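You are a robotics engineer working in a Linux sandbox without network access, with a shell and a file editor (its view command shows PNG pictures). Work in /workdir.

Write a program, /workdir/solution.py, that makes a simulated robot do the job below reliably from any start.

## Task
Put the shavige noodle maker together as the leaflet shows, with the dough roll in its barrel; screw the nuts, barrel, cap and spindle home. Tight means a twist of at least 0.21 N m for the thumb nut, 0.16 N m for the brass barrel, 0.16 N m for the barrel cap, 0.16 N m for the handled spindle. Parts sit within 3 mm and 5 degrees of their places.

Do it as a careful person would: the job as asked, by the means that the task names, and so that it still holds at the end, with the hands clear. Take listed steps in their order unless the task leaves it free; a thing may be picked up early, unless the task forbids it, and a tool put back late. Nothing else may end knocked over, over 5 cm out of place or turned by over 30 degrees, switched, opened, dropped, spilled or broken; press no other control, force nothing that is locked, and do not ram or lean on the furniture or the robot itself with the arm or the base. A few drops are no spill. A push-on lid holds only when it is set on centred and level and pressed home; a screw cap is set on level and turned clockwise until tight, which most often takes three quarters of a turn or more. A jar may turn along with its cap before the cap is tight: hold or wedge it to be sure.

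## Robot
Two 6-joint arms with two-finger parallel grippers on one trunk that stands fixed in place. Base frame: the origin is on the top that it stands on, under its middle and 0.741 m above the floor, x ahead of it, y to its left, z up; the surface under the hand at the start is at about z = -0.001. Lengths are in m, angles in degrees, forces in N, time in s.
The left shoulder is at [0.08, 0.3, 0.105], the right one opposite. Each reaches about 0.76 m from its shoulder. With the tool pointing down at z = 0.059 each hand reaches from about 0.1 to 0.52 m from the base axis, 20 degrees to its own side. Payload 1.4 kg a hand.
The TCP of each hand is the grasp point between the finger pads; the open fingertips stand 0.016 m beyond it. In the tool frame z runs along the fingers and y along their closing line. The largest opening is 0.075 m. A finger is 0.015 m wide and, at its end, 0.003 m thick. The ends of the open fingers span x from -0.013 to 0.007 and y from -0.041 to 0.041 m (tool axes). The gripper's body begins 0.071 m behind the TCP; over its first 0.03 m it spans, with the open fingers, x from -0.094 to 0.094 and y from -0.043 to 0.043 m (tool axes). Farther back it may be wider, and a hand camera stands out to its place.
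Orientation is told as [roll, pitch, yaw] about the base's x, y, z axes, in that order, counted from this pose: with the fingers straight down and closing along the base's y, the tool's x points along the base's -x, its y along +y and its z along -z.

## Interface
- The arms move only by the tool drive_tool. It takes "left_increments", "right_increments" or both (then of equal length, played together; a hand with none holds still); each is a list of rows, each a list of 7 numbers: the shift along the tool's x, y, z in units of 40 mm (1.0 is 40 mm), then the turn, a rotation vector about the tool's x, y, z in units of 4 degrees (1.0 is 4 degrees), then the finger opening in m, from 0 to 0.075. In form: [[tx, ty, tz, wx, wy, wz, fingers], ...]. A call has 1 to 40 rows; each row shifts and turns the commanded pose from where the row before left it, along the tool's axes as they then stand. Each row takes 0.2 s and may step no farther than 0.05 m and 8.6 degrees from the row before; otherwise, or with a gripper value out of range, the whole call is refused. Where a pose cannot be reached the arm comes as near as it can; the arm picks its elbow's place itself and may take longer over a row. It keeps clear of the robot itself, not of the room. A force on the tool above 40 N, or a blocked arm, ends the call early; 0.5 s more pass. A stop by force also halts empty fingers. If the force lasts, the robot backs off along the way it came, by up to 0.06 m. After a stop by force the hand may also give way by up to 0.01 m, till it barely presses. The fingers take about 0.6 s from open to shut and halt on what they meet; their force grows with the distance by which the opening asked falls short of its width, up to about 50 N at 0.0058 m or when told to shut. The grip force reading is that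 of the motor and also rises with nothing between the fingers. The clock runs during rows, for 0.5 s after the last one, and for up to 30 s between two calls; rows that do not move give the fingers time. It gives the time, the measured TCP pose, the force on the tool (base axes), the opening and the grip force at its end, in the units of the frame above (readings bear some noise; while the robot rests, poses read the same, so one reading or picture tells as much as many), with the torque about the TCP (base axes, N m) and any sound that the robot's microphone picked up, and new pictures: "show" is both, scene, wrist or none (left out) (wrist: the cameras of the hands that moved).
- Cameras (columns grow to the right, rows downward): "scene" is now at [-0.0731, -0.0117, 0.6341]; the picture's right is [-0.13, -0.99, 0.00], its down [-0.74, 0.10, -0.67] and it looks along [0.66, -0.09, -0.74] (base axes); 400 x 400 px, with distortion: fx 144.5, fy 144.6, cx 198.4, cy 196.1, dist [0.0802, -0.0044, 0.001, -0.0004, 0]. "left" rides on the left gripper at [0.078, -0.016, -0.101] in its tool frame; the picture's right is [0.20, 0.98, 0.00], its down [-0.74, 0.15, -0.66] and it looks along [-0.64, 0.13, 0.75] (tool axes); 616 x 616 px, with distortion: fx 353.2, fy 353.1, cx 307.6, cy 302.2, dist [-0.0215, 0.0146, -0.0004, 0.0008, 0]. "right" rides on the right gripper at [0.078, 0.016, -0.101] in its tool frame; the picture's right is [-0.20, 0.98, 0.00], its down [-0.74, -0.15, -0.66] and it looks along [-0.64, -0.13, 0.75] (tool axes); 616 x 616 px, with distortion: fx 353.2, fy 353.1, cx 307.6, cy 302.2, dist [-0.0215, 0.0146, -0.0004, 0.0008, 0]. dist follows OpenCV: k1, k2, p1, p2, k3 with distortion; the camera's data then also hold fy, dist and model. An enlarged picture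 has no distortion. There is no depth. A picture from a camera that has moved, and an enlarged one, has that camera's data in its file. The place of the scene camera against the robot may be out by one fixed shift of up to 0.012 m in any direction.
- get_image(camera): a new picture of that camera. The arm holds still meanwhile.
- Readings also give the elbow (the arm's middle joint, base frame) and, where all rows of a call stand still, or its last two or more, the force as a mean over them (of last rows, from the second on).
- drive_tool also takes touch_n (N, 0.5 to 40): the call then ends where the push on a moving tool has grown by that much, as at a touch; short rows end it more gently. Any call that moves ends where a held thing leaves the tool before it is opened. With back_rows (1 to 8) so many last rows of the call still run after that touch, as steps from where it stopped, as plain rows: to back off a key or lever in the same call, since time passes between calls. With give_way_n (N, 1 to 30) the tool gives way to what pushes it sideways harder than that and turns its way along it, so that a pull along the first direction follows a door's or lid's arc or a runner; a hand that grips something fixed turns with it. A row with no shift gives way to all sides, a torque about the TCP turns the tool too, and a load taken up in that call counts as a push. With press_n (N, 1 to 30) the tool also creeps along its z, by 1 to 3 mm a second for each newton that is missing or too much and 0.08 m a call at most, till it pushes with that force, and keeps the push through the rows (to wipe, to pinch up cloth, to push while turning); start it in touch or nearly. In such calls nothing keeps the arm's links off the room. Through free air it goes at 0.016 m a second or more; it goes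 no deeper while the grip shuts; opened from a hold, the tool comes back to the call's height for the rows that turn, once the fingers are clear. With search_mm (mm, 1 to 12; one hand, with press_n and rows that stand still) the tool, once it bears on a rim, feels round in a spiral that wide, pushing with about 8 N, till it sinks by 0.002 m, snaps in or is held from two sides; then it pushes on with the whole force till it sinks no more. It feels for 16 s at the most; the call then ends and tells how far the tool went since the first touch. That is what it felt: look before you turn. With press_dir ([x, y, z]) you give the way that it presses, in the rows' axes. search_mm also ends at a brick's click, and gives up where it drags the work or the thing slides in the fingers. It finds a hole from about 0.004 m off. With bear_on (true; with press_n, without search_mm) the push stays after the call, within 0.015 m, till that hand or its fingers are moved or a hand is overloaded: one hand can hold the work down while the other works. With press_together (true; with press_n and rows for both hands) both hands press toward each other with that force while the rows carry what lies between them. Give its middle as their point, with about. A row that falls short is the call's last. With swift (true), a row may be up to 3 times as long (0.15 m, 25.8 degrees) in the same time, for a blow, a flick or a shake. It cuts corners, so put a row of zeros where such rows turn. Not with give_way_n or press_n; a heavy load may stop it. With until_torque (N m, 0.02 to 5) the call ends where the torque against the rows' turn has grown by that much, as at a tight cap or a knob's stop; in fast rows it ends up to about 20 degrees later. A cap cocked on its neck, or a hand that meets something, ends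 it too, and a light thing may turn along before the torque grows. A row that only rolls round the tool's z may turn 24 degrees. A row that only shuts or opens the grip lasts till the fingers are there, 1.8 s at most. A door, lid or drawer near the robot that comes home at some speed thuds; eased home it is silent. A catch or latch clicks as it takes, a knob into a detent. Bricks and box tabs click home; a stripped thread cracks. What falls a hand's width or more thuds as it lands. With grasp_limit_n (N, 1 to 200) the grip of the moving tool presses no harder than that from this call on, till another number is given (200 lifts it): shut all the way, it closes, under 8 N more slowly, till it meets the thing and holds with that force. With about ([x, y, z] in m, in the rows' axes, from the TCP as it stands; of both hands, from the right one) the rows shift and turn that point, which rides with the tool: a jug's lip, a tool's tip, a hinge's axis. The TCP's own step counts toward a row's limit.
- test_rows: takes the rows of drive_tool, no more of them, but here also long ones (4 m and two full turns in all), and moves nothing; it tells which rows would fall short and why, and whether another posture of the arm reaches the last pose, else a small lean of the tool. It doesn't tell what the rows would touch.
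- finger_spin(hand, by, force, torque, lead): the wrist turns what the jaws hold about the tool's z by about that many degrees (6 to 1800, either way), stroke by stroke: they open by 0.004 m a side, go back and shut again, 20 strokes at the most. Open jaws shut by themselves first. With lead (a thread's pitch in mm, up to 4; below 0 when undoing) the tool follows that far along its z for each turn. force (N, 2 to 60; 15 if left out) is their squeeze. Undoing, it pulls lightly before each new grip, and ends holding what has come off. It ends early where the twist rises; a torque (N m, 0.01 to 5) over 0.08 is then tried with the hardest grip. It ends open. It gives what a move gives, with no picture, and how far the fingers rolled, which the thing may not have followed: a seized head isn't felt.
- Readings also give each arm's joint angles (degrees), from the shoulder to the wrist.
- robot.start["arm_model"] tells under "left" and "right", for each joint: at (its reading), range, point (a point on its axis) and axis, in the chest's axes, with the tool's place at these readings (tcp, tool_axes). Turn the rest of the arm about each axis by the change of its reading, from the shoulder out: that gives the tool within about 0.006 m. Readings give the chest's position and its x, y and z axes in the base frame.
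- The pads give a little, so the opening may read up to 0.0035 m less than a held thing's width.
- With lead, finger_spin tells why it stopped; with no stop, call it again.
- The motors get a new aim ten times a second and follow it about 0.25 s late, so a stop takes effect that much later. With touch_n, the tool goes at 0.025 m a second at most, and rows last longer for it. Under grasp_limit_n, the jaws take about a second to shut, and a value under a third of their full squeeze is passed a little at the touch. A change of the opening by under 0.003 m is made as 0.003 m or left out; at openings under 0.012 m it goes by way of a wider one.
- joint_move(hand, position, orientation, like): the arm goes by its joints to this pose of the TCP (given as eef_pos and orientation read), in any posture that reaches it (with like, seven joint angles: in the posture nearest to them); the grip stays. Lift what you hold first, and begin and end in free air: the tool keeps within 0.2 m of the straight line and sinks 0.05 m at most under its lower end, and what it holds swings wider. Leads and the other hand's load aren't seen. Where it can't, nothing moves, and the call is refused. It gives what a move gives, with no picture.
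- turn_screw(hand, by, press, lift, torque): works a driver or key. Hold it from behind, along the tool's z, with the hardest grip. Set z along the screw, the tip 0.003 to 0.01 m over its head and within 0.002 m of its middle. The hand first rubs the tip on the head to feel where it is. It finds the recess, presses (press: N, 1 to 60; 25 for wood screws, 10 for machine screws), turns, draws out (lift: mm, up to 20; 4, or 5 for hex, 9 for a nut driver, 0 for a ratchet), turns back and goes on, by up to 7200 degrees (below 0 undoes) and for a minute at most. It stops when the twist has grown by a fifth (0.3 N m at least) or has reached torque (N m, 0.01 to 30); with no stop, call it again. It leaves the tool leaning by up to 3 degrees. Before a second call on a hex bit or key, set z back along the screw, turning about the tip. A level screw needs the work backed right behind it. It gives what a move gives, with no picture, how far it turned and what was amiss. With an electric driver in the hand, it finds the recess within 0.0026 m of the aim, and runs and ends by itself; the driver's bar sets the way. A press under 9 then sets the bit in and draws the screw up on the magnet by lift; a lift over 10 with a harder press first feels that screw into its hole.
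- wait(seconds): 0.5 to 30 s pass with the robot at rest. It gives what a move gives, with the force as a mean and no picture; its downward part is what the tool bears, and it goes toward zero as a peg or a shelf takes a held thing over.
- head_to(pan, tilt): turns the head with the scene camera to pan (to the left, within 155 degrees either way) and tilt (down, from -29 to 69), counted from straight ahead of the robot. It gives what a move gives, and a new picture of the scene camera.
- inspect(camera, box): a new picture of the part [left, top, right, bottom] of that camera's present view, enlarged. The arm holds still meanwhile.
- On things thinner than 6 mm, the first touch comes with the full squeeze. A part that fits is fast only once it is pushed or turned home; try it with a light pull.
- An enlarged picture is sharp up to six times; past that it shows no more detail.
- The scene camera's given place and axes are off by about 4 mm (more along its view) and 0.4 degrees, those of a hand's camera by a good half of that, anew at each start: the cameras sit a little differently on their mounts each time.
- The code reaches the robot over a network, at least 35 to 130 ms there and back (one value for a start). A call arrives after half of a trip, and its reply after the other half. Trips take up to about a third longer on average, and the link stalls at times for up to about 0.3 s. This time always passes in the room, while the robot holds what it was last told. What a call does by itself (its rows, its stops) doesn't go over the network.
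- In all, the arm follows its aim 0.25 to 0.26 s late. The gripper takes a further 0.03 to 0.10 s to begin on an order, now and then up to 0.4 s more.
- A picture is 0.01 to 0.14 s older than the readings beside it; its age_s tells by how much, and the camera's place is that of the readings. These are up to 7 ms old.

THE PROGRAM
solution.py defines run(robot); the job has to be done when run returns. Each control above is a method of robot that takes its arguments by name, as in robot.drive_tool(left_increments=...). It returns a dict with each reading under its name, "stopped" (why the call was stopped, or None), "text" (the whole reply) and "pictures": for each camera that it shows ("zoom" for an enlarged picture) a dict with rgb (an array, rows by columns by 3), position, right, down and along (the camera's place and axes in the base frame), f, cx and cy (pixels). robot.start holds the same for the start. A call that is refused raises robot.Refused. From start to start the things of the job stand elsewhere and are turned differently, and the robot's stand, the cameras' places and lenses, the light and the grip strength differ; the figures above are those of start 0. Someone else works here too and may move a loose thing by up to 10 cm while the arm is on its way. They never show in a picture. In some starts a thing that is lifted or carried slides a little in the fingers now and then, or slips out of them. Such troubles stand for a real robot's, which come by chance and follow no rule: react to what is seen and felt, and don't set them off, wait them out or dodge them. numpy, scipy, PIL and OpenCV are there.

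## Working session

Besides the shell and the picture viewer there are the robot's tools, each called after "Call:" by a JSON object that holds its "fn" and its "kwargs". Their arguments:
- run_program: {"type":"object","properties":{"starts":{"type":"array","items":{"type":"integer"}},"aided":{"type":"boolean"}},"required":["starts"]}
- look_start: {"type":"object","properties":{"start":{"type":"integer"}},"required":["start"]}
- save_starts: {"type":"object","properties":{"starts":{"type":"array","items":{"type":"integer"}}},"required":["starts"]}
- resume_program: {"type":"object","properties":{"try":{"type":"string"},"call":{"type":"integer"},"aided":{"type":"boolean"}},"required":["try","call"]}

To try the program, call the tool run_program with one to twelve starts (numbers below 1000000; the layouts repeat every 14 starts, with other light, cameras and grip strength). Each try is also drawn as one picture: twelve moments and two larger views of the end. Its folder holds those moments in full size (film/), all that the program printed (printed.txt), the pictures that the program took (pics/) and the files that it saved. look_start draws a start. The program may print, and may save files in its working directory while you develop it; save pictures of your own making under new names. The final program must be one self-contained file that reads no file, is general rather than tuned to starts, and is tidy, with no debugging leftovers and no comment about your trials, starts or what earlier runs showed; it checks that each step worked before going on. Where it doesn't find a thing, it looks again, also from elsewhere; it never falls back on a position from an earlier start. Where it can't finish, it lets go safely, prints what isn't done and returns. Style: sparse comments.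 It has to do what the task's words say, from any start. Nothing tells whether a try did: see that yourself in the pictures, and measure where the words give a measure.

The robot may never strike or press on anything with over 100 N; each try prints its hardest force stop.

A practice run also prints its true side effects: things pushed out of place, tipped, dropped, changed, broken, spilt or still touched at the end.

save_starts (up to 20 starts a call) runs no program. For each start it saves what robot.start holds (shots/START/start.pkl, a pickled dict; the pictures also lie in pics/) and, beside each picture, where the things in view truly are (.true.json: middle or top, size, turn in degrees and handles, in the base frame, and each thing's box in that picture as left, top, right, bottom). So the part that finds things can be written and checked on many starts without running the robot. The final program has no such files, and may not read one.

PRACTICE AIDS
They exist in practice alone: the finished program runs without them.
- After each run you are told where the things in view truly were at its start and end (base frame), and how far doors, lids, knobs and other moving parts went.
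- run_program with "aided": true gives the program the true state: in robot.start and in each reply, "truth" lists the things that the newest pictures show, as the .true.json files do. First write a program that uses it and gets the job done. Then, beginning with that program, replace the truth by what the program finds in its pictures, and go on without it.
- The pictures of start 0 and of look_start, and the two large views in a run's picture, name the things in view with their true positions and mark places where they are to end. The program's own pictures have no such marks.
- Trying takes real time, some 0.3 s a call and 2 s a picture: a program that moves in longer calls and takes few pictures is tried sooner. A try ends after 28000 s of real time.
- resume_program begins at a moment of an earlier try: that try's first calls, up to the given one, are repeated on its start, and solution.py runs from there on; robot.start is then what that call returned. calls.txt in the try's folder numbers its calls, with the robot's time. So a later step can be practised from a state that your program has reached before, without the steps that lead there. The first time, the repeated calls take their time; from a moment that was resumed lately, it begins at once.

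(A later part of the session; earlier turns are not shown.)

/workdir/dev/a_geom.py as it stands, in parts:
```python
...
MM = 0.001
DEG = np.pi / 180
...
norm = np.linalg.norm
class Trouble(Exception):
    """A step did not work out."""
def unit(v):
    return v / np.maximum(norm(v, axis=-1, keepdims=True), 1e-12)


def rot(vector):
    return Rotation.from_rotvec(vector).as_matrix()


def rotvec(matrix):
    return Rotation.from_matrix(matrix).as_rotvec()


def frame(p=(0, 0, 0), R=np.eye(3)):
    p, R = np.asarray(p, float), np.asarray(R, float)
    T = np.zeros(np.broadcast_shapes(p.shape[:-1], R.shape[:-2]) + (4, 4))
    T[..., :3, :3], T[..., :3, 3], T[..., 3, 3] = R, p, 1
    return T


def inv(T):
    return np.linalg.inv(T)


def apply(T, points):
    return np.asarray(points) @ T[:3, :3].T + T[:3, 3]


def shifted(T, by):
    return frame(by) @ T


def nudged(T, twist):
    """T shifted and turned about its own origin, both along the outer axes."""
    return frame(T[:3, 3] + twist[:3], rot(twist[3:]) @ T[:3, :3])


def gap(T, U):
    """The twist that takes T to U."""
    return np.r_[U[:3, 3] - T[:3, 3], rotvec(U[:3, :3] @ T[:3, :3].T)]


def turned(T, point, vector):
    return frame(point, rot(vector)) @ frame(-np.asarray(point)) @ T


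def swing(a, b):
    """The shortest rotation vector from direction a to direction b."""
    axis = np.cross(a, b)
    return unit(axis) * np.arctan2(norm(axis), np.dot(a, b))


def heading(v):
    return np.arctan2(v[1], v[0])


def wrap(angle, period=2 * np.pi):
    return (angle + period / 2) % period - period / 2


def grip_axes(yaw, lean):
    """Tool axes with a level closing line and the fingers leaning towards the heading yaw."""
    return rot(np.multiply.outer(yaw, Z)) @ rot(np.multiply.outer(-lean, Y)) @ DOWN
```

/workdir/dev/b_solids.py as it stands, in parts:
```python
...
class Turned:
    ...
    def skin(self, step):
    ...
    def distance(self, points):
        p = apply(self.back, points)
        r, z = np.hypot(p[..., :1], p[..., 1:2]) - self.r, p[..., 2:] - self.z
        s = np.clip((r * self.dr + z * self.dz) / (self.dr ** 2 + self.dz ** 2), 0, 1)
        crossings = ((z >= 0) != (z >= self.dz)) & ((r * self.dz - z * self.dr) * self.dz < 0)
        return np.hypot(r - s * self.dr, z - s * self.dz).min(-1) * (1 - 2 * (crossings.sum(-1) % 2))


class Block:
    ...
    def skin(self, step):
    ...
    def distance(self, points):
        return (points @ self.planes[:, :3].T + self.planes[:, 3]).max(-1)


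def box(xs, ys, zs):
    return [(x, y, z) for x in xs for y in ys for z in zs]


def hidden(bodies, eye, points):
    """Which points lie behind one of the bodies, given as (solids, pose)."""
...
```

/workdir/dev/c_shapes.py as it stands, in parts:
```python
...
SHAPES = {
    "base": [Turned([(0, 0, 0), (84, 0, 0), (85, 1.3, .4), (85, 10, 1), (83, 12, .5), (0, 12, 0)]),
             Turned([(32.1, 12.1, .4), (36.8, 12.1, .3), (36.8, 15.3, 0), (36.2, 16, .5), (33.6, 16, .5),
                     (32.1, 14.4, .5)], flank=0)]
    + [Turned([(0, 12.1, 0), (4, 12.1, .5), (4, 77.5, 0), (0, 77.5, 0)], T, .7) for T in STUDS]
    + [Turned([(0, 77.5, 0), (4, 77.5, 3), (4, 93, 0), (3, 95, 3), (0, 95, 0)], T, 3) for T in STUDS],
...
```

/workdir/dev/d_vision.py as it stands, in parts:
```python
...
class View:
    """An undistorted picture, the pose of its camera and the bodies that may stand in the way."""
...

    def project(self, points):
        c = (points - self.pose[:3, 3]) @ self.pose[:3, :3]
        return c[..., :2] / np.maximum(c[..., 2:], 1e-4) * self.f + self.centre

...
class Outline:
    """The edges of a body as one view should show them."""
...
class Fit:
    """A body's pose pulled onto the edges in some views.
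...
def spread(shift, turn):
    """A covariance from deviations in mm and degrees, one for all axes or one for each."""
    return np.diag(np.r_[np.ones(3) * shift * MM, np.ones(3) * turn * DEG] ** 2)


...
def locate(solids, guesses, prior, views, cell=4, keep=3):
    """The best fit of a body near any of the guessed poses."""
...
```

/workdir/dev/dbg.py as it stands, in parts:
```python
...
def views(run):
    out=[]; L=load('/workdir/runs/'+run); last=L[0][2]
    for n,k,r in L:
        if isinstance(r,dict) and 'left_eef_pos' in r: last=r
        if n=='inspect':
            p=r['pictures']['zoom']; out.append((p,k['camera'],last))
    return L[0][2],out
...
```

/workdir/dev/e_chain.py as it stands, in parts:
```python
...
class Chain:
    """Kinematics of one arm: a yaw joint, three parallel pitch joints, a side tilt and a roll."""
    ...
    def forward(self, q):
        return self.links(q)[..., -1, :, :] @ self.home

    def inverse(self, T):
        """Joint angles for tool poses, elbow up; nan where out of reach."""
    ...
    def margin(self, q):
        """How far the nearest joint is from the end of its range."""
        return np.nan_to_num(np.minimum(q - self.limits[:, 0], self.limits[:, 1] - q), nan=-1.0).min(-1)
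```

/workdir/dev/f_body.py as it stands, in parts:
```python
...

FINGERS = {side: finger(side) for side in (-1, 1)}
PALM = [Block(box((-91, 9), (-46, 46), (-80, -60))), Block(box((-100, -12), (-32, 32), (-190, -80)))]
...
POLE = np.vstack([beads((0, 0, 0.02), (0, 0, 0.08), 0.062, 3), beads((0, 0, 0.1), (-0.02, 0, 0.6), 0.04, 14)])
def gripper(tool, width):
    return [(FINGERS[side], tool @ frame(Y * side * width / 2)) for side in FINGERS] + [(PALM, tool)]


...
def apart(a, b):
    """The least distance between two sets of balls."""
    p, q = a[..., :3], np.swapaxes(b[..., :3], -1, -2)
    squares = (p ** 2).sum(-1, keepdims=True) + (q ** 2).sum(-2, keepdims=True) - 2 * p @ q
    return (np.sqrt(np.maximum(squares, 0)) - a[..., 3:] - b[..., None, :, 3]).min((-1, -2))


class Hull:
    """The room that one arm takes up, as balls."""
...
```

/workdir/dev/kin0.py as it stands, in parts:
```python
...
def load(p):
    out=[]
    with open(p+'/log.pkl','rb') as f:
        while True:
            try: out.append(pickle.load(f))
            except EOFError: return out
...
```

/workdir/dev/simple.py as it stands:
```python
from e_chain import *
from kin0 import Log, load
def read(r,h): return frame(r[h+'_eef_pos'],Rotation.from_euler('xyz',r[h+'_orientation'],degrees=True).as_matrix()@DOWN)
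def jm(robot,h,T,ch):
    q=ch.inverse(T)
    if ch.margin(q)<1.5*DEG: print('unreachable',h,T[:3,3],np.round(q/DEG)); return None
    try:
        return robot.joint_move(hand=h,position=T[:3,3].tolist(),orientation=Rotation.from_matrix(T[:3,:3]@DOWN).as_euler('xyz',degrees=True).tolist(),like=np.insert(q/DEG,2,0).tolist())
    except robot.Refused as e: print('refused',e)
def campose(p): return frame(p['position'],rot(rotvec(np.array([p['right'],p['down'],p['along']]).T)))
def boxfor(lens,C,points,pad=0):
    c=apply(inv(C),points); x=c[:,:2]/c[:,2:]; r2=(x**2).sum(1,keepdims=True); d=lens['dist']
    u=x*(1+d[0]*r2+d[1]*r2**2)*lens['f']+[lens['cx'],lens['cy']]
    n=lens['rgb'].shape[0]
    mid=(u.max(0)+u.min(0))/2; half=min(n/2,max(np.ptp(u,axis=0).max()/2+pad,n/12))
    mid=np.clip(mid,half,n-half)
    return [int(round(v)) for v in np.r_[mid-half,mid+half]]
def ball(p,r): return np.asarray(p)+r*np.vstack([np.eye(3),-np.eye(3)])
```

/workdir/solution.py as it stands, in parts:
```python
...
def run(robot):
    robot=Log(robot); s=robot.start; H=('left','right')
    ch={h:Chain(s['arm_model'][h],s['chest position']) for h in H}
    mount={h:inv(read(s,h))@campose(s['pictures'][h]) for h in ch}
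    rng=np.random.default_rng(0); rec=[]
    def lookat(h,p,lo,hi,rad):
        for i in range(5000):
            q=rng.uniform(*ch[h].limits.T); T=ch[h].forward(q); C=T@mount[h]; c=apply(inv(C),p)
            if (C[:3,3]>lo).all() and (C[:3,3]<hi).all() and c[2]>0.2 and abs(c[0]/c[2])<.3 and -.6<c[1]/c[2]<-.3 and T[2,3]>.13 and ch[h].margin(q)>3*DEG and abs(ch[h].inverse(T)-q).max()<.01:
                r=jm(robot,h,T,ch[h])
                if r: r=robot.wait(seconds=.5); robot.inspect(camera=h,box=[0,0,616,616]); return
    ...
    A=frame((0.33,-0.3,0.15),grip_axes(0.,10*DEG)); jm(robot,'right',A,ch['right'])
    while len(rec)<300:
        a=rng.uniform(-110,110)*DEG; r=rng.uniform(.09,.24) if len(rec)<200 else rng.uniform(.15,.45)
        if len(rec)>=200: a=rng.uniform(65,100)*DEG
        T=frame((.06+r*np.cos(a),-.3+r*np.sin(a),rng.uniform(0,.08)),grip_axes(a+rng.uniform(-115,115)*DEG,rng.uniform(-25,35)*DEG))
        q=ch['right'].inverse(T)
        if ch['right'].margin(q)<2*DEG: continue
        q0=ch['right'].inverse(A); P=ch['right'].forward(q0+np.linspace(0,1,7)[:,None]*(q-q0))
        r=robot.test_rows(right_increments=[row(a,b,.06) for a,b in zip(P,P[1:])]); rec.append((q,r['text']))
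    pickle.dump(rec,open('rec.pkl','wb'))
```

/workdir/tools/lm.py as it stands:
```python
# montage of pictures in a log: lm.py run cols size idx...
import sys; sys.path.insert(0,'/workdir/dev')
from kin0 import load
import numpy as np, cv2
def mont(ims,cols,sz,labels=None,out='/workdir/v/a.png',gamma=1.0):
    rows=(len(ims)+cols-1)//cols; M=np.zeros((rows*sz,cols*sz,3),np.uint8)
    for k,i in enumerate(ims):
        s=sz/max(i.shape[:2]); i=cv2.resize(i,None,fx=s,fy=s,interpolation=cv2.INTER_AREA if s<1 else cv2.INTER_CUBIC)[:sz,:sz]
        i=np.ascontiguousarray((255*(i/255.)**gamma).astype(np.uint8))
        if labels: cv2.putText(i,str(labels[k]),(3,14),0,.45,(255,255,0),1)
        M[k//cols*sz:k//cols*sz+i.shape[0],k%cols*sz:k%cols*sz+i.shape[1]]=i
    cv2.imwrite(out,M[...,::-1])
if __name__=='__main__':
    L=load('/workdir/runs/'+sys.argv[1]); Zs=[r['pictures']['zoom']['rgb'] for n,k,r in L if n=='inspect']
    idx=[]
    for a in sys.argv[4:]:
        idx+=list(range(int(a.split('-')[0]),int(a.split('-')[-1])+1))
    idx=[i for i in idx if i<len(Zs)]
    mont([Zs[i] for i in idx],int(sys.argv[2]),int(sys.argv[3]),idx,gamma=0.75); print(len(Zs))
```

```bash
cd /workdir/dev && cat > g_arm.py <<'EOF'
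from f_body import *


def camera_pose(picture):
    return frame(picture["position"], rot(rotvec(np.array([picture[k] for k in ("right", "down", "along")]).T)))


def line(start, end, count=6):
    return np.array([nudged(start, s * gap(start, end)) for s in np.linspace(0, 1, count + 1)[1:]])


class Arm:
    """One arm. Angles and poses are true ones: the readings plus the offsets that the cameras found."""

    FRICTION = np.array([0.18, 0.5, 0.4, 0.5, 0.42, 0.36]) * DEG
    PLAY = np.array([0.13, 0.05, 0.05, 0.05, 0.05, 0.05]) * DEG
    JITTER = 0.18 * DEG

    def __init__(self, robot, side):
        start = robot.start
        self.robot, self.side, self.lens = robot, side, start["pictures"][side]
        self.chain = Chain(start["arm_model"][side], start["chest position"])
        self.offsets, self.links, self.load = np.zeros(6), None, None
        self.read(start)
        self.mount = self.given_mount = inv(self.chain.forward(self.motors)) @ camera_pose(self.lens)
        self.hull = Hull(self.chain, self.mount[:3, 3])
        self.opening = min(self.width, OPEN)
        self.forget_aim()

    @property
    def q(self):
        return self.links + self.offsets

    @property
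    def tool(self):
        return self.chain.forward(self.q)

    def note(self, reading):
        self.motors = self.chain.inverse(reading)
        self.links = np.clip(self.motors if self.links is None else self.links,
                             self.motors - self.PLAY, self.motors + self.PLAY)

    def read(self, reply):
        axes = Rotation.from_euler("xyz", reply[self.side + "_orientation"], degrees=True).as_matrix() @ DOWN
        self.note(frame(reply[self.side + "_eef_pos"], axes))
        self.width, self.squeeze = reply[self.side + "_width"], reply[self.side + "_gripper_force"]
        self.force = np.array(reply[self.side + "_contact_force"])
        self.torque = np.array(reply[self.side + "_ft_torque"])

    def forget_aim(self):
        self.aim, self.bias, self.doubt = self.motors, np.zeros(6), np.full(6, DEG ** 2)

    def send(self, aims, **options):
        """Command these motor angles, one for each row; tells whether the call was stopped."""
        poses = self.chain.forward(np.vstack([self.aim, aims]))
        steps = inv(poses[:-1]) @ poses[1:]
        rows = np.c_[steps[:, :3, 3] / 0.04, rotvec(steps[:, :3, :3]) / (4 * DEG), np.full(len(aims), self.opening)]
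        for first in range(0, len(rows), 40):
            reply = self.robot.drive_tool(**{self.side + "_increments": rows[first:first + 40].tolist()}, **options)
            self.read(reply)
            if reply["stopped"]:
                self.forget_aim()
                return reply["stopped"]
        self.aim = aims[-1]
        return None

    def follow(self, path, pace=1.0, free=True, **options):
        """Go through the joint angles of path, leading each joint by its friction."""
        path = np.vstack([self.q, path])
        if np.isnan(path).any():
            raise Trouble("a pose is out of reach")
        dense = np.vstack([path[:1]] + [np.linspace(a, b, 9)[1:] for a, b in zip(path, path[1:])])
        poses = self.chain.forward(dense)
        steps = inv(poses[:-1]) @ poses[1:]
        effort = np.maximum(norm(steps[:, :3, 3], axis=1) / 0.036, norm(rotvec(steps[:, :3, :3]), axis=1) / (7 * DEG))
        done = np.r_[0, np.cumsum(effort + 1e-9)] / pace
        count = int(done[-1] + 0.8 * min(done[-1], 1.25)) + 1
        shares = np.minimum(1, 0.5 + np.minimum(np.arange(count), np.arange(count)[::-1]))
        marks = np.r_[0, np.cumsum(shares)] / shares.sum() * done[-1]
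        way = np.array([np.interp(marks, done, column) for column in dense.T]).T - self.offsets
        lead, aims = np.zeros(6), []
        for before, after in zip(way, way[1:]):
            lead = np.clip(lead + (after - before) / (0.25 * DEG), -1, 1)
            aims += self.rows_to(aims[-1] if aims else self.aim, after + self.bias + lead * (self.FRICTION + self.PLAY))
        stopped = self.send(aims, **options)
        if free and not stopped:
            self.learn(lead)
        return stopped

    def rows_to(self, start, end):
        twist = gap(self.chain.forward(start), self.chain.forward(end))
        return list(np.linspace(start, end, int(max(norm(twist[:3]) / 0.048, norm(twist[3:]) / (8.4 * DEG))) + 2)[1:])

    def learn(self, lead):
        """Keep track of how far the joints rest off their command, beyond friction."""
        surprise = self.aim - self.motors - self.bias - lead * self.FRICTION
        if abs(self.aim - self.motors).max() > 5 * DEG:
            self.forget_aim()
            return
        self.doubt = self.doubt + (0.04 * DEG) ** 2
        gain = (abs(lead) == 1) * self.doubt / (self.doubt + self.JITTER ** 2)
        self.bias, self.doubt = self.bias + gain * surprise, (1 - gain) * self.doubt

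    def straight(self, pose, pace=1.0, free=True, **options):
        return self.follow(self.chain.inverse(line(self.tool, pose)), pace, free, **options)

    def nudge(self, pose, twist, tolerance):
        """Move a pose that rides with the tool by a small twist, with as few joints as that takes."""
        ride = inv(self.tool) @ pose
        effect = np.array([gap(pose, T @ ride) for T in self.chain.forward(self.q + 1e-6 * np.eye(6))]).T
        effect, wanted = effect / 1e-6 / tolerance[:, None], twist / tolerance
        used = effect * (np.arange(1, 64)[:, None, None] >> np.arange(6) & 1)
        squares = np.swapaxes(used, 1, 2) @ used
        moves = np.linalg.solve(squares + np.eye(6) / (10 * DEG) ** 2, (wanted @ used)[..., None])
        cost = (((used @ moves)[..., 0] - wanted) ** 2).sum(1) + np.einsum("nii", squares) * (0.6 * self.JITTER) ** 2
        move = moves[cost.argmin(), :, 0]
        way = np.sign(move)
        strain = np.clip(way * (self.aim - self.motors - self.bias), 0.85 * self.FRICTION, 1.6 * self.FRICTION)
        slack = way * self.PLAY - abs(way) * (self.motors - self.links)
        return self.send(self.rows_to(self.aim, self.motors + self.bias + move + slack + way * strain))

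    def open(self, width):
        self.opening = min(width, OPEN)
        self.send([self.aim])

    def shut(self, force):
        self.opening = 0.0
        self.send([self.aim], grasp_limit_n=force)
EOF
sed -i 's/^FINGERS = {side/OPEN = 0.075\nFINGERS = {side/' f_body.py
cat > h_bench.py <<'EOF'
from g_arm import *


class Thing:
    def __init__(self, kind, pose):
        self.kind, self.solids, self.pose = kind, SHAPES[kind], pose
        self.skin = SKINS[kind]
        self.middle = (self.skin.max(0) + self.skin.min(0)) / 2 * Z
        self.reach = norm(self.skin - self.middle, axis=1).max()

    @property
    def centre(self):
        return apply(self.pose, self.middle)


SKINS = {kind: np.vstack([s.skin(6 * MM) for s in solids]) for kind, solids in SHAPES.items()}


class Bench:
    """What is known of the table and the things on it, and the ways of the arms among them."""

    FAR = 0.03

    def __init__(self, robot):
        self.robot, self.things, self.table = robot, [], -0.004
        self.arms = [Arm(robot, side) for side in ("left", "right")]
        self.lens, self.scene_fix = robot.start["pictures"]["scene"], np.eye(4)

    def room(self, balls, skip=()):
        """For each set of balls, how far it keeps from the things, counted up to FAR."""
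        flat, owner = balls.reshape(-1, 4), np.repeat(np.arange(len(balls)), balls.shape[1])
        room, low, high = np.full(len(balls), self.FAR), flat.min(0), flat.max(0)
        for thing in self.things:
            centre, reach = thing.centre, thing.reach + self.FAR
            if thing in skip or norm(np.clip(centre, low[:3], high[:3]) - centre) > reach + high[3]:
                continue
            near = np.flatnonzero(abs(flat[:, 2] - centre[2]) < reach + flat[:, 3])
            near = near[norm(flat[near, :3] - centre, axis=1) < reach + flat[near, 3]]
            local = apply(inv(thing.pose), flat[near, :3])
            for solid in thing.solids:
                np.minimum.at(room, owner[near], solid.distance(local) - flat[near, 3])
        return room

    def clearance(self, arm, q, hand, skip=(), graze=0.0):
        """For each row of joint angles, the least distance to anything; the table counts as graze farther off."""
        result = np.full(len(q), -1.0)
        other = self.arms[arm is self.arms[0]]
        fixed = [POLE] + other.hull.balls(other.q, other.hull.hand(other.width)[::-9])
        reached = np.flatnonzero(arm.chain.margin(q - arm.offsets) > 1.5 * DEG)
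        for rows in np.array_split(reached, len(reached) // 64 + 1) if len(reached) else ():
            links = arm.hull.balls(q[rows], hand)
            balls = np.concatenate(links[2:], 1)
            outer = np.concatenate(links[3:5] + [links[5][:, hand[:, 3] > 2 * MM], links[5][:, ::12]], 1)
            result[rows] = np.min([self.room(balls, skip), (balls[..., 2] - balls[..., 3]).min(1) - self.table + graze,
                                   apart(outer, np.concatenate(links[:2], 1)) + 0.004,
                                   apart(np.concatenate([links[2], outer], 1), np.vstack(fixed)) + 0.004], 0)
        return result

    def hand(self, arm, width=None):
        """The balls of a hand with what it holds."""
        balls = arm.hull.hand(arm.width if width is None else width)
        if arm.load:
            balls = np.vstack([balls, np.insert(apply(arm.load.grip, arm.load.skin[::3]), 3, 2 * MM, 1)])
        return balls

    def route(self, arm, goal):
        """Joint angles to pass on the way to goal, keeping well clear but for the two ends."""
        hand, skip = self.hand(arm, None if arm.load else arm.opening), [arm.load]
        ends = np.array([arm.q, goal])
        places, slack = arm.chain.forward(ends)[:, :3, 3], self.clearance(arm, ends, hand, skip)

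        def passable(q):
            away = norm(arm.chain.forward(q)[:, None, :3, 3] - places, axis=2)
            need = np.minimum(0.022, (slack - 0.002 + 0.2 * away).min(1))
            return self.clearance(arm, q, hand, skip) >= need

        def joined(a, b):
            way = np.linspace(a, b, int(norm((b - a) * [1, 1, 1, .6, .6, .4]) / (2.5 * DEG)) + 2)
            return passable(way[3::7]).all() and passable(way).all()

        if joined(*ends):
            return ends[1:]
        rng = np.random.default_rng(0)
        trees = [[ends[:1]], [ends[1:]]]
        for scale in (12, 25, 40, 60):
            vias = ends[0] + rng.random((60, 1)) * (ends[1] - ends[0]) + rng.normal(0, scale * DEG, (60, 6)) * [.6, 1, 1, 1, .5, .5]
            vias = vias[passable(vias) & (abs(arm.chain.inverse(arm.chain.forward(vias)) - vias).max(1) < 1e-3)]
            for via in sorted(vias, key=lambda v: norm(v - ends, axis=1).sum())[:16]:
                links = [next((np.vstack([way, via]) for way in tree[:5] if joined(way[-1], via)), None) for tree in trees]
                if all(way is not None for way in links):
                    return np.vstack([links[0][1:], links[1][-2::-1]])
                for tree, way in zip(trees, links):
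                    tree += [] if way is None else [way]
        raise Trouble("no clear way for the %s arm" % arm.side)

    def travel(self, arm, goal):
        return arm.follow(self.route(arm, goal))

    def look(self, arm, points):
        """An enlarged view of the points, by the camera of that arm or, for None, the scene camera."""
        lens = arm.lens if arm else self.lens
        c = apply(inv(arm.tool @ arm.mount if arm else self.scene_fix @ camera_pose(lens)), points)
        x = np.clip(c[:, :2] / np.maximum(c[:, 2:], 0.01), -2, 2)
        r2, size = (x ** 2).sum(1, keepdims=True), len(lens["rgb"])
        u = x * (1 + lens["dist"][0] * r2 + lens["dist"][1] * r2 ** 2) * lens["f"] + [lens["cx"], lens["cy"]]
        u = np.clip(u, 0, size)
        half = max(np.ptp(u, axis=0).max() / 2, size / 12)
        middle = np.clip((u.max(0) + u.min(0)) / 2, half, size - half)
        corners = [int(round(v)) for v in np.r_[middle - half, middle + half]]
        picture = self.robot.inspect(camera=arm.side if arm else "scene", box=corners)["pictures"]["zoom"]
        if arm:
            arm.note(camera_pose(picture) @ inv(arm.given_mount))
        pose = arm.tool @ arm.mount if arm else self.scene_fix @ camera_pose(picture)
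        return View(picture["rgb"], picture["f"], (picture["cx"], picture["cy"]), pose,
                    gripper(arm.tool, arm.width) if arm else [])
EOF
cd .. && python3 - <<'EOF'
import sys; sys.path.insert(0,'/workdir/dev')
from dbg import *
s,V=views('006_start0'); M={h:inv(read(s,h))@campose(s['pictures'][h]) for h in ('left','right')}
G=np.array([gap(M[c],inv(read(r,c))@campose(p))/U for p,c,r in V if c=='right']); print(G.mean(0),G.std(0))
p=V[40][0]; print({k:v for k,v in p.items() if k!='rgb'})
EOF
```

```text
[-0.16  0.08  0.    0.03  0.05  0.03] [0.17 0.16 0.18 0.04 0.03 0.03]
{'position': array([0.17, 0.01, 0.2 ]), 'right': array([0.59, 0.8 , 0.11]), 'down': array([ 0.28, -0.32,  0.91]), 'along': array([ 0.76, -0.5 , -0.41]), 'f': 736.8, 'cx': 161.7, 'cy': 597.3, 'age_s': 0.034}
```

```bash
cd /workdir/dev && python3 - <<'EOF'
s=open('b_solids.py').read()
s=s.replace('''def box(xs''','''class Group:
    """Solids set at a pose within a larger body."""

    def __init__(self, solids, at):
        self.solids, self.at, self.back = solids, at, inv(at)

    def edges(self, eye, step):
        rows = np.vstack([s.edges(apply(self.back, eye), step) for s in self.solids])
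        return np.c_[apply(self.at, rows[:, :3]), rows[:, 3:6] @ self.at[:3, :3].T, rows[:, 6]]

    def hides(self, eye, points):
        return hidden([(self.solids, self.at)], eye, points)


def box(xs''')
open('b_solids.py','w').write(s)
EOF
cat > i_sight.py <<'EOF'
from h_bench import *


def around(things, margin):
    points = np.vstack([apply(thing.pose, thing.skin[::5]) for thing in things])
    return np.vstack([points + margin * axis for axis in np.vstack([np.eye(3), -np.eye(3)])])


class Sight(Bench):
    """Measuring things with the cameras, and the arms' errors with them."""

    def __init__(self, robot):
        super().__init__(robot)
        self.built, self.sightings = [], []

    @property
    def base(self):
        return self.built[0]

    def match(self, things, view, prior, search=False, guesses=None):
        """Fit things that keep their places against the first of them; nothing is moved yet."""
        eye, first = view.pose[:3, 3], things[0]
        solids = [Group(t.solids, inv(first.pose) @ t.pose) for t in things]

        def in_line(a, b):
            (p, q), sizes = (a.centre - eye, b.centre - eye), np.array([a.reach, b.reach])
            return norm(unit(p) - unit(q)) < (sizes / norm([p, q], axis=1)).sum()

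        view = view.behind([(t.solids, t.pose) for t in self.things
                            if t not in things and any(in_line(t, u) for u in things)])
        if not search:
            return Fit(solids, first.pose, prior, [view])
        scale = view.f / norm(first.centre - eye)
        return locate(solids, guesses or [first.pose], prior, [view], int(np.clip(scale * prior[0, 0] ** 0.5 / 7, 2, 8)))

    def shift(self, things, pose):
        change = pose @ inv(things[0].pose)
        for thing in things:
            thing.pose = change @ thing.pose

    def viewpoints(self, arm, point, near, far, lowest, count=600):
        """Joint angles from which the hand's camera has the point well in its picture."""
        rng = np.random.default_rng(1)
        yaw = heading(point - arm.chain.points[0]) + rng.uniform(-110, 110, count) * DEG
        axes = grip_axes(yaw, rng.uniform(-20, 45, count) * DEG) @ rot(np.outer(rng.uniform(-30, 30, count) * DEG, X))
        seen = apply(arm.mount, np.outer(rng.uniform(near, far, count), unit(np.array([0, -0.42, 1]))))
        poses = frame(point - np.einsum("nij,nj->ni", axes, seen), axes)
        q = arm.chain.inverse(poses[poses[:, 2, 3] > self.table + lowest])
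        q = q[arm.chain.margin(q) > 7 * DEG]
        return q[self.clearance(arm, q, self.hand(arm), [arm.load]) >= self.FAR]

    def sight_base(self, arm, prior):
        view = self.look(arm, around([self.base], 2 * prior[0, 0] ** 0.5))
        fit = self.match([self.base], view, prior, search=True)
        self.debug("base", view, [self.base], fit)
        if fit.score > 0.5 and fit.seen > 0.4:
            scatter = inv(fit.info + inv(spread(30, 10))) + spread(0.4, 0.15)
            self.sightings.append((arm, arm.links if arm else None, inv(view.pose) @ fit.pose,
                                   inv(np.linalg.cholesky(scatter))))
            self.reconcile()
            return True
        return False

    def reconcile(self):
        """Solve for the base's pose, the cameras' mounts and the joints' offsets from all sightings."""
        mount = np.r_[[2 * MM] * 3, [0.25 * DEG] * 3]
        sizes = np.r_[0.03, 0.03, 0.03, 0, 0, 0.1, [8 * MM] * 3, [0.4 * DEG] * 3,
                      np.tile(np.r_[np.array([0.6, 0.8, 1.3, 1.8, 1.8, 2.5]) * DEG, mount], 2)]
        base, scene = frame(self.base.pose[:3, 3], rot(Z * heading(self.base.pose[:3, 0]))), camera_pose(self.lens)

        def misses(x):
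            twists = (x * sizes).reshape(6, 6)
            self.base.pose, self.scene_fix = nudged(base, twists[0]), nudged(scene, twists[1]) @ inv(scene)
            for arm, offsets, twist in zip(self.arms, twists[2::2], twists[3::2]):
                arm.offsets, arm.mount = offsets, nudged(arm.given_mount, twist)
            cameras = {None: iter([self.scene_fix @ scene] * len(self.sightings))}
            for arm in {s[0] for s in self.sightings} - {None}:
                q = np.array([s[1] for s in self.sightings if s[0] is arm]) + arm.offsets
                cameras[arm] = iter(arm.chain.forward(q) @ arm.mount)
            return np.concatenate([x] + [weight @ gap(self.base.pose, next(cameras[arm]) @ seen)
                                         for arm, _, seen, weight in self.sightings])

        left = misses(least_squares(misses, np.zeros(36), loss="soft_l1", f_scale=2.5, max_nfev=12, xtol=1e-3).x)
        self.log("reconcile", left[36:].reshape(-1, 6).std(0), self.base.pose[:3, 3] / MM)
        self.table = self.base.pose[2, 3]

    def calibrate(self, arm):
        choices = self.viewpoints(arm, self.base.centre - 0.02 * Z, 0.22, 0.36, 0.15)
        if len(choices) < 12:
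            choices = self.viewpoints(arm, self.base.centre - 0.02 * Z, 0.3, 0.55, 0.15)
        visited, good = [], 0
        while good < 7 and len(visited) < min(14, len(choices)):
            novelty = norm(choices[:, None] - (visited or [arm.q]), axis=2).min(1)
            visited.append(choices[novelty.argmax() if visited else novelty.argmin()])
            self.travel(arm, visited[-1])
            good += self.sight_base(arm, spread(13, 3) if good < 2 else spread(6, 1.5))
        if good < 4:
            raise Trouble("the %s hand's camera does not find the base" % arm.side)
        self.log(arm.side, "offsets", arm.offsets / DEG, "mount", gap(arm.given_mount, arm.mount)[:3] / MM)
EOF
python3 - <<'EOF'
s=open('d_vision.py').read()
s=s.replace('''    def project(self, points):''','''    def behind(self, screens):
        twin = copy.copy(self)
        twin.screens = self.screens + screens
        return twin

    def project(self, points):''')
open('d_vision.py','w').write(s)
s=open('a_geom.py').read(); open('a_geom.py','w').write('import copy\n\n'+s)
EOF
cat > devtools.py <<'EOF'
import os, time, pickle
from d_vision import *
np.set_printoptions(precision=2, suppress=True, linewidth=200)
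U = np.r_[[MM] * 3, [DEG] * 3]


class Rec:
    """robot wrapper: counts calls, logs (pictures as png refs are in pics/)"""
    def __init__(s, robot):
        s.r = robot; s.start = robot.start; s.Refused = robot.Refused; s.n = 0; s.t = 0; s.truth = []; s.real = 0; s.last = robot.start
        s.f = open('calls.log', 'w')
    def __getattr__(s, n):
        if n.startswith('__'): raise AttributeError(n)
        def f(**k):
            s.n += 1; t = time.time()
            r = getattr(s.r, n)(**k); s.real += time.time() - t
            s.t = r.get('time', s.t); s.truth = r.get('truth') or s.truth; s.last = r
            extra = [l for l in r['text'].split('\n') if not l.startswith(('time', 'left_', 'right_', 'chest', 'head', 'left joints', 'right joints', 'truth'))]
            print(s.n, s.t, n, {a: (len(b) if a.endswith('increments') else b) for a, b in k.items()}, r.get('stopped'), ' | '.join(extra)[:300], file=s.f, flush=True)
            return r
        return f


def overlay(view, bodies, sz=420, gamma=.7):
    ls = [Outline(s, T, view, 7) for s, T in bodies]; px = np.vstack([l.pixels for l in ls] + [np.zeros((0, 2))])
    H, W = view.rgb.shape[:2]; s = sz / max(W, H)
    im = cv2.resize((255 * (view.rgb / 255.) ** gamma).astype(np.uint8), None, fx=s, fy=s, interpolation=cv2.INTER_AREA)
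    for l, c in zip(ls, [(255, 0, 0), (0, 255, 0), (0, 255, 255), (255, 0, 255)] * 20):
        for u in (l.pixels + .5) * s - .5: cv2.circle(im, tuple(np.round(u * 16).astype(int)), 9, c, -1, cv2.LINE_AA, 4)
    return im


class Debug:
    def log(self, *a):
        with open('log.txt', 'a') as f:
            print('%d %.0fs' % (self.robot.n, self.robot.t), *[round(float(x), 2) if isinstance(x, (float, np.floating)) else x for x in a], file=f)
    def debug(self, tag, view, things, fit):
        os.makedirs('dbg', exist_ok=True)
        first = things[0]; rel = [(t.kind, inv(first.pose) @ t.pose) for t in things]
        others = [(t.kind, t.pose) for t in self.things if t not in things and norm(t.pose[:3, 3] - first.pose[:3, 3]) < .2]
        name = 'dbg/%04d_%s_%s' % (self.robot.n, tag, first.kind)
        self.log('  ', tag, first.kind, 'score %.2f seen %.2f' % (fit.score, fit.seen), gap(first.pose, fit.pose) / U)
        pickle.dump(dict(jpg=cv2.imencode('.jpg', view.rgb, [cv2.IMWRITE_JPEG_QUALITY, 97, cv2.IMWRITE_JPEG_SAMPLING_FACTOR, cv2.IMWRITE_JPEG_SAMPLING_FACTOR_444])[1], f=view.f, centre=view.centre, pose=view.pose,
                         screens=[T for _, T in view.screens], rel=rel, others=others, guess=first.pose, fit=fit.pose, score=fit.score, truth=self.robot.truth), open(name + '.pkl', 'wb'))
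    def save(self, name):
        r = self.robot; self.log('SAVE', name)
        for o in [self] + self.arms: o.robot = None
        self.calls = r.n
        pickle.dump(self.__dict__, open('state_%s.pkl' % name, 'wb'))
        for o in [self] + self.arms: o.robot = r
    def restore(self, robot, path):
        self.__dict__.update(pickle.load(open(path, 'rb'))); robot.n = self.calls
        for o in [self] + self.arms: o.robot = robot
        for t in self.things: t.__dict__.update({k: v for k, v in type(t)(t.kind, t.pose).__dict__.items() if k in ('solids', 'skin', 'middle', 'reach') or k not in t.__dict__})
EOF
cat > ../tools/show.py <<'EOF'
# show.py run cols size pattern... : overlays of debug fits -> v/a.png
import sys,glob,pickle,os; sys.path.insert(0,'/workdir/dev'); sys.path.insert(0,'/workdir/tools')
from f_body import *
from devtools import overlay, U
from lm import mont
def get(f):
    d=pickle.load(open(f,'rb')); sc=[(s,T) for s,T in zip([FINGERS[-1],FINGERS[1],PALM]*2,d['screens'])]
    v=View(cv2.imdecode(d['jpg'],1),d['f'],d['centre'],d['pose'],sc+[(SHAPES[k],T) for k,T in d['others']])
    return d,v,[Group(SHAPES[k],T) for k,T in d['rel']]
if __name__=='__main__':
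    raw='raw' in sys.argv; fs=[f for p in sys.argv[4:] for f in sorted(glob.glob(f'/workdir/runs/{sys.argv[1]}/dbg/*{p}*.pkl'))]; ims=[]
    fs=fs[:int(os.environ.get('N',24))]
    for f in fs:
        d,v,s=get(f); ims.append(overlay(v,[] if raw else [(s,d['fit'])],int(sys.argv[3])))
    mont(ims,int(sys.argv[2]),int(sys.argv[3]),[f.split('/')[-3][9:]+' '+os.path.basename(f)[:-4] for f in fs])
EOF
cat > aid.py <<'EOF'
from i_sight import *
KIND={'press base':'base','steel catch cup':'cup','teak leg':'leg','three-armed collar':'collar','thumb nut':'nut','noodle sieve':'sieve','brass barrel':'barrel','steamed dough roll':'dough','teak piston':'piston','barrel cap':'cap','handled spindle':'spindle','spindle holder':'holder'}
def all_truth(layout):
    import json,glob
    out={}
    for f in glob.glob('/workdir/shots/%d/pics/*.true.json'%layout):
        for t in json.load(open(f))['things']: out[(t['name'],tuple(t['centre']))]=t
    return list(out.values())
EOF
python3 -c "
from aid import *
for l in (10,7,3,4,12):
    print(l,[(KIND[t['name']],t['centre'],t['yaw'],t['tilt']) for t in all_truth(l) if t['name'] in KIND])
"
```

```text
10 [('cup', [0.058, -0.578, 0.013], -86.0, 0), ('leg', [0.243, -0.066, 0.028], 138.0, 0), ('leg', [0.42, -0.02, 0.028], -164.0, 0), ('leg', [0.222, -0.191, 0.028], 34.0, 0), ('collar', [0.424, -0.134, 0.008], -13.0, 0), ('sieve', [0.211, -0.526, 0.004], 36.0, 0), ('dough', [0.446, -0.312, 0.016], -173.0, 0), ('piston', [0.16, -0.649, 0.011], -163.0, 0), ('nut', [0.251, -0.015, 0.006], 111.0, 0), ('nut', [0.168, -0.1, 0.006], -85.0, 0), ('nut', [0.155, -0.446, 0.006], -122.0, 0), ('barrel', [0.321, -0.475, 0.036], 100.0, 0), ('cap', [0.291, -0.581, 0.019], 82.0, 0), ('spindle', [0.405, -0.646, 0.037], -2.0, 0)]
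7 [('cup', [0.142, -0.109, 0.009], 3.0, 0), ('leg', [0.161, 0.021, 0.024], 36.0, 0), ('leg', [0.234, 0.156, 0.024], -38.0, 0), ('leg', [0.202, -0.123, 0.024], 86.0, 0), ('collar', [0.389, 0.185, 0.004], -48.0, 0), ('sieve', [0.376, -0.274, 0.0], 32.0, 0), ('dough', [0.482, -0.058, 0.012], 60.0, 0), ('nut', [0.198, 0.098, 0.002], -78.0, 0), ('nut', [0.134, 0.246, 0.002], -115.0, 0), ('nut', [0.056, 0.124, 0.002], 172.0, 0), ('barrel', [0.286, -0.172, 0.032], 86.0, 0), ('cap', [0.274, -0.257, 0.015], -161.0, 0), ('spindle', [0.497, -0.364, 0.004], -87.0, 90), ('holder', [0.506, -0.308, 0.012], 104.0, 0)]
3 [('cup', [0.29, -0.289, 0.011], 165.0, 0), ('leg', [0.344, 0.032, 0.026], -99.0, 0), ('leg', [0.24, 0.161, 0.026], -42.0, 0), ('leg', [0.267, 0.085, 0.026], 17.0, 0), ('collar', [0.42, 0.146, 0.006], -101.0, 0), ('sieve', [0.299, -0.412, 0.002], -77.0, 0), ('dough', [0.434, -0.232, 0.016], -88.0, 8), ('piston', [0.099, -0.093, 0.008], -110.0, 0), ('nut', [0.183, 0.11, 0.004], 104.0, 0), ('nut', [0.148, -0.032, 0.004], 92.0, 0), ('nut', [0.147, 0.195, 0.004], -58.0, 0), ('barrel', [0.189, -0.291, 0.023], 108.0, 95), ('cap', [0.443, -0.486, 0.016], -107.0, 0), ('spindle', [0.405, -0.346, 0.034], 1.0, 0)]
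4 [('cup', [0.164, -0.524, 0.007], 132.0, 0), ('leg', [0.212, 0.07, 0.022], 26.0, 0), ('leg', [0.011, -0.119, 0.022], 62.0, 0), ('leg', [0.124, 0.101, 0.022], 124.0, 0), ('collar', [0.387, -0.009, 0.002], -87.0, 0), ('sieve', [0.259, -0.472, -0.002], 129.0, 0), ('dough', [0.352, -0.438, 0.012], 169.0, 8), ('piston', [0.635, -0.596, 0.005], 162.0, 0), ('nut', [0.096, -0.11, 0.0], 52.0, 0), ('nut', [0.146, -0.176, 0.0], -76.0, 0), ('nut', [0.162, -0.053, 0.0], 166.0, 0), ('barrel', [0.157, -0.409, 0.02], -58.0, 95), ('cap', [0.435, -0.639, 0.013], -131.0, 0), ('spindle', [0.618, -0.473, 0.037], 64.0, 0)]
12 [('leg', [0.293, 0.092, 0.027], 102.0, 0), ('leg', [0.233, 0.174, 0.027], -154.0, 0), ('leg', [0.16, -0.133, 0.027], -124.0, 0), ('collar', [0.411, 0.053, 0.007], 98.0, 0), ('sieve', [0.234, -0.276, 0.003], -176.0, 0), ('dough', [0.23, -0.42, 0.015], -89.0, 0), ('piston', [0.465, -0.215, 0.01], -122.0, 0), ('nut', [0.082, -0.032, 0.005], 31.0, 0), ('nut', [0.215, 0.035, 0.005], -28.0, 0), ('nut', [0.162, 0.047, 0.005], -157.0, 0), ('barrel', [0.45, -0.53, 0.025], 147.0, 95), ('cap', [0.376, -0.414, 0.018], -17.0, 0), ('spindle', [0.568, -0.415, 0.036], -150.0, 0)]
```

```bash
cd /workdir/dev && cat > j_hands.py <<'EOF'
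from i_sight import *

# Height of the fingertips on the part and its width there (mm), and the squeeze (N).
HOLDS = {"cup": (12, 62, 15), "leg": (30, 24, 25), "collar": (9.5, 49, 40), "nut": (4, 27, 25), "sieve": (6, 41, 20),
         "barrel": (30, 49, 40), "dough": (23, 38, 3.5), "piston": (15.5, 14, 20), "cap": (6, 58.6, 40),
         "spindle": (56, 18, 40)}
PAD = np.array([-1, 0, 8]) * MM
YAWS = np.arange(36) * 10 * DEG
LEVEL = (0.3, 0.3, 0)


def grasp(kind, yaw, lean):
    """Tool poses in the frame of a part."""
    axes = grip_axes(yaw, lean)
    drop = -(axes[..., 2, :] @ (FINGERS[1][0].corners[:4] - PAD).T).min(-1)
    return frame(np.multiply.outer(HOLDS[kind][0] * MM + drop, Z) - axes @ PAD, axes)


class Hands(Sight):
    """Picking things up and setting them down."""

    def stations(self, arm, kind, lean, poses, skip):
        """For each of YAWS, the least clearance of a hand that has a part at all of these poses."""
        hand = arm.hull.hand(min(HOLDS[kind][1] * MM + 0.012, OPEN))
        return np.min([self.clearance(arm, arm.chain.inverse(frame(p[:3, 3]) @ grasp(kind, YAWS, lean)), hand, skip)
                       for p in poses], 0)

    def check(self, arm, thing, shift, search):
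        """Measure a thing on the table anew."""
        view = self.look(arm, around([thing], (3 * shift + 4) * MM))
        prior = spread((shift, shift, 1.5), (2, 2, 4 if thing.kind in ("collar", "spindle") else 0))
        fit = self.match([thing], view, prior, search)
        self.debug("check", view, [thing], fit)
        if fit.score < 0.3:
            raise Trouble("the %s is not where it was" % thing.kind)
        thing.pose = fit.pose

    def pick(self, arm, thing, hold):
        _, width, force = HOLDS[thing.kind]
        arm.opening = min(width * MM + 0.02, OPEN)
        self.travel(arm, arm.chain.inverse(shifted(thing.pose @ hold, 0.06 * Z)))
        self.check(arm, thing, 6, True)
        arm.straight(thing.pose @ hold, pace=0.4)
        self.log("at grasp", gap(arm.tool, thing.pose @ hold) / np.r_[[MM] * 3, [DEG] * 3])
        self.check(arm, thing, 2, True)
        for _ in range(3):
            miss = gap(arm.tool, thing.pose @ hold)
            self.log("miss", miss / np.r_[[MM] * 3, [DEG] * 3])
            if norm(miss[:3]) < 1.5 * MM:
                break
            arm.nudge(arm.tool, miss, np.r_[[MM] * 3, [1.5 * DEG] * 3])
        arm.shut(force)
        self.log("shut", arm.width / MM, arm.squeeze)
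        thing.grip, arm.load = inv(arm.tool) @ thing.pose, thing
        arm.doubt += (0.3 * DEG) ** 2
        arm.straight(shifted(arm.tool, 0.06 * Z), pace=0.5)
        self.log("lifted", arm.width / MM, arm.squeeze, arm.force, arm.bias / DEG)

    def compare(self, arm, targets, shift):
        """Measure the held part and the things it is to meet in one picture."""
        part = arm.load
        part.pose = arm.tool @ part.grip
        view = self.look(arm, around([part] + targets, (3 * shift + 3) * MM))
        part.pose = arm.tool @ part.grip
        fit = self.match([part], view, spread(shift, (2, 2, 2 if part.kind in ("collar", "spindle") else 0)), shift > 1)
        self.debug("held", view, [part], fit)
        part.pose, part.grip = fit.pose, inv(arm.tool) @ fit.pose
        fit = self.match(targets, view, spread(shift, (0.3, 0.3, 0.5)), shift > 1)
        self.debug("target", view, targets, fit)
        self.shift(targets + [t for t in self.built if t not in targets], fit.pose)

    def miss(self, arm, goal):
        part = arm.load
        part.pose = arm.tool @ part.grip
        miss = gap(part.pose, goal)
        if part.kind != "collar":
            miss[3:] = swing(part.pose[:3, 2], goal[:3, 2])
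        return miss

    def align(self, arm, targets, place):
        """Bring the held part to a place given in the frame of the first target."""
        part = arm.load
        tolerance = np.r_[0.45 * MM, 0.45 * MM, 1.5 * MM, 1.2 * DEG, 1.2 * DEG, (0.45 if part.kind == "collar" else 20) * DEG]
        for attempt in range(10):
            self.compare(arm, targets, 1)
            miss = self.miss(arm, targets[0].pose @ place)
            self.log("align", miss / np.r_[[MM] * 3, [DEG] * 3])
            if norm(miss / tolerance) < 1.6 + 0.1 * attempt:
                return
            arm.nudge(part.pose, miss, tolerance)

    def bring(self, arm, goal, pace=0.4, free=True):
        twist = self.miss(arm, goal)
        return arm.straight(nudged(arm.load.pose, twist) @ inv(arm.load.grip), pace, free)

    def release(self, arm):
        part, arm.load = arm.load, None
        part.pose = arm.tool @ part.grip
        arm.open(arm.width + 0.014)
        arm.doubt += (0.3 * DEG) ** 2
EOF
cat > exp1.py <<'EOF'
from j_hands import *
from devtools import *
from aid import KIND
class Exp(Hands, Debug):
    def truth(self):
        seen={}
        for a,y in zip(self.arms,(1,-1)):
            T=frame([0.1,0.6*y,0.3],grip_axes(80*y*DEG,40*DEG)); a.follow([a.chain.inverse(frame([0.36,.3*y,.25],grip_axes(0.,30*DEG))),a.chain.inverse(T)])
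        for x in (.15,.45):
            for y in np.arange(-.7,.4,.2):
                self.look(None,np.array([[x-.15,y-.12,0],[x+.15,y+.12,0]]))
                for t in self.robot.truth: seen[(t['name'],tuple(t['centre']))]=t
        for t in self.robot.start['truth']: seen[(t['name'],tuple(t['centre']))]=t
        for t in seen.values():
            if t['name'] in KIND:
                th=Thing(KIND[t['name']],frame([*t['centre'][:2],t['foot_top_z'][0]],rot(Z*(t['yaw']+90)*DEG)))
                if any(o.kind==th.kind and norm(o.centre-th.centre)<.01 for o in self.things): continue
                self.things.append(th)
                if th.kind=='base': self.built.append(th)
        self.table=self.base.pose[2,3]
        self.sight_base(None,spread(8,1))
        for th in self.things:
            if th.kind in('collar','spindle'):
                v=self.look(None,around([th],.04)); f=self.match([th],v,spread((12,12,1),(0,0,8)),True,[th.pose@frame(R=rot(Z*a*DEG)) for a in range(0,180,10)]); self.debug('init',v,[th],f); th.pose=f.pose
    def choose(self,arm,thing,poses,screw=False,leans=range(-10,50,10)):
        best=None; hand=arm.hull.hand(min(HOLDS[thing.kind][1]*MM+.02,OPEN))
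        for lean in np.array(leans)*DEG:
            G=grasp(thing.kind,YAWS,lean); P=thing.pose@G
            c=np.minimum(self.clearance(arm,arm.chain.inverse(P),hand,[thing],.01),self.clearance(arm,arm.chain.inverse(shifted(P,.06*Z)),hand,[thing]))
            c=np.minimum(c,.012)/MM-abs(arm.chain.inverse(P)[:,5])
            st=self.stations(arm,thing.kind,lean,poses,[thing]); qg=arm.chain.inverse(frame(poses[-1][:3,3])@G)
            s=np.minimum(st,.008)/MM+np.minimum(arm.chain.margin(qg)/DEG,6)-abs(qg[:,5]); s=np.nan_to_num(s,nan=-999)
            for i in range(36):
                if thing.kind=='spindle' and i%18: continue
                for j in range(36):
                    if thing.kind=='collar' and abs(wrap(YAWS[j]-YAWS[i]-heading(poses[0][:3,0]),120*DEG))>5*DEG: continue
                    v=np.nan_to_num(c[i],nan=-999)+s[j]-abs(lean)/DEG/8+(screw*(st>.002).sum()/3)
                    if best is None or v>best[0]: best=(v,lean,i,j,c[i],st)
        self.log('choose',thing.kind,best[1]/DEG,best[2:5],np.round(best[5]/MM).clip(-9).astype(int))
        return best[1],YAWS[best[2]],YAWS[best[3]]
    def fetch(self,arm,kind,targets,seat,mouth,**k):
        thing=next(t for t in self.things if t.kind==kind and t not in self.built)
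        at=lambda z: targets[0].pose@shifted(seat,Z*z*MM)
        lean,a,b=self.choose(arm,thing,[at(0),at(mouth+15)],**k)
        self.pick(arm,thing,grasp(kind,a,lean)); self.lean=lean
        yaw=b-a-heading(at(0)[:3,0])
        if kind=='collar': yaw-=wrap(yaw,120*DEG)
        seat=seat@frame(R=rot(Z*yaw)); self.seat=seat; self.targets=targets
        self.travel(arm,arm.chain.inverse(at(mouth+15)@inv(thing.grip)))
        self.compare(arm,targets,2.5); self.bring(arm,at(mouth+4))
        self.align(arm,targets,shifted(seat,Z*(mouth+3)*MM))
        return thing,at
    def lower(self,arm,at,zs):
        for z in zs:
            self.bring(arm,at(z),pace=.25,free=False); self.log('lower',z,self.miss(arm,at(0))/U*-1,arm.force,arm.torque)
    def enter(self,arm,at,depth):
        tol=np.r_[.4*MM,.4*MM,MM,2.5*DEG,2.5*DEG,2*DEG]
        m=self.miss(arm,at(0)); m[2]=-depth*MM; m[3:]=0
        arm.nudge(arm.load.pose,m,tol); self.log('enter',self.miss(arm,at(0))/U*-1,arm.force,arm.torque)
    def leave(self,arm,thing):
        if arm.load: self.release(arm)
        if thing not in self.built: self.built.append(thing)
        v=self.look(arm,around([thing],.015)); f=self.match([thing],v,spread((1,1,4),(1,1,1)),True); self.debug('placed',v,[thing],f); thing.pose=f.pose
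        self.log('placed',thing.kind,gap(np.eye(4),inv(self.base.pose)@thing.pose)/U,[(t['centre'],t['foot_top_z'],t['tilt']) for t in self.robot.truth if KIND.get(t['name']) in (thing.kind,'base')])
        T=shifted(arm.tool,.045*Z)
        while arm.chain.margin(arm.chain.inverse(T)-arm.offsets)<2*DEG: T=turned(T,T[:3,3],-DEG*np.cross(Z,unit(T[:3,3]-arm.chain.points[0])))
        arm.straight(T,pace=.5)
EOF
cat > ../solution.py <<'EOF'
import sys; sys.path.insert(0,'/workdir/dev')
from exp1 import *
def run(robot):
    e=Exp(Rec(robot)); e.truth(); arm=e.arms[1]
    e.calibrate(arm); e.save('cal')
    B=[e.base]
    th,at=e.fetch(arm,'cup',B,frame(Z*.012),4); e.enter(arm,at,8); e.leave(arm,th)
    for S in STUDS:
        th,at=e.fetch(arm,'leg',B,shifted(S,Z*.012),83); e.enter(arm,at,9); e.lower(arm,at,(65,0)); e.leave(arm,th)
    e.save('legs')
    th,at=e.fetch(arm,'collar',B,frame(Z*.072),23); e.enter(arm,at,9); e.lower(arm,at,(8,-1)); e.leave(arm,th)
    e.save('collar')
EOF
```

```text
(no output)
```

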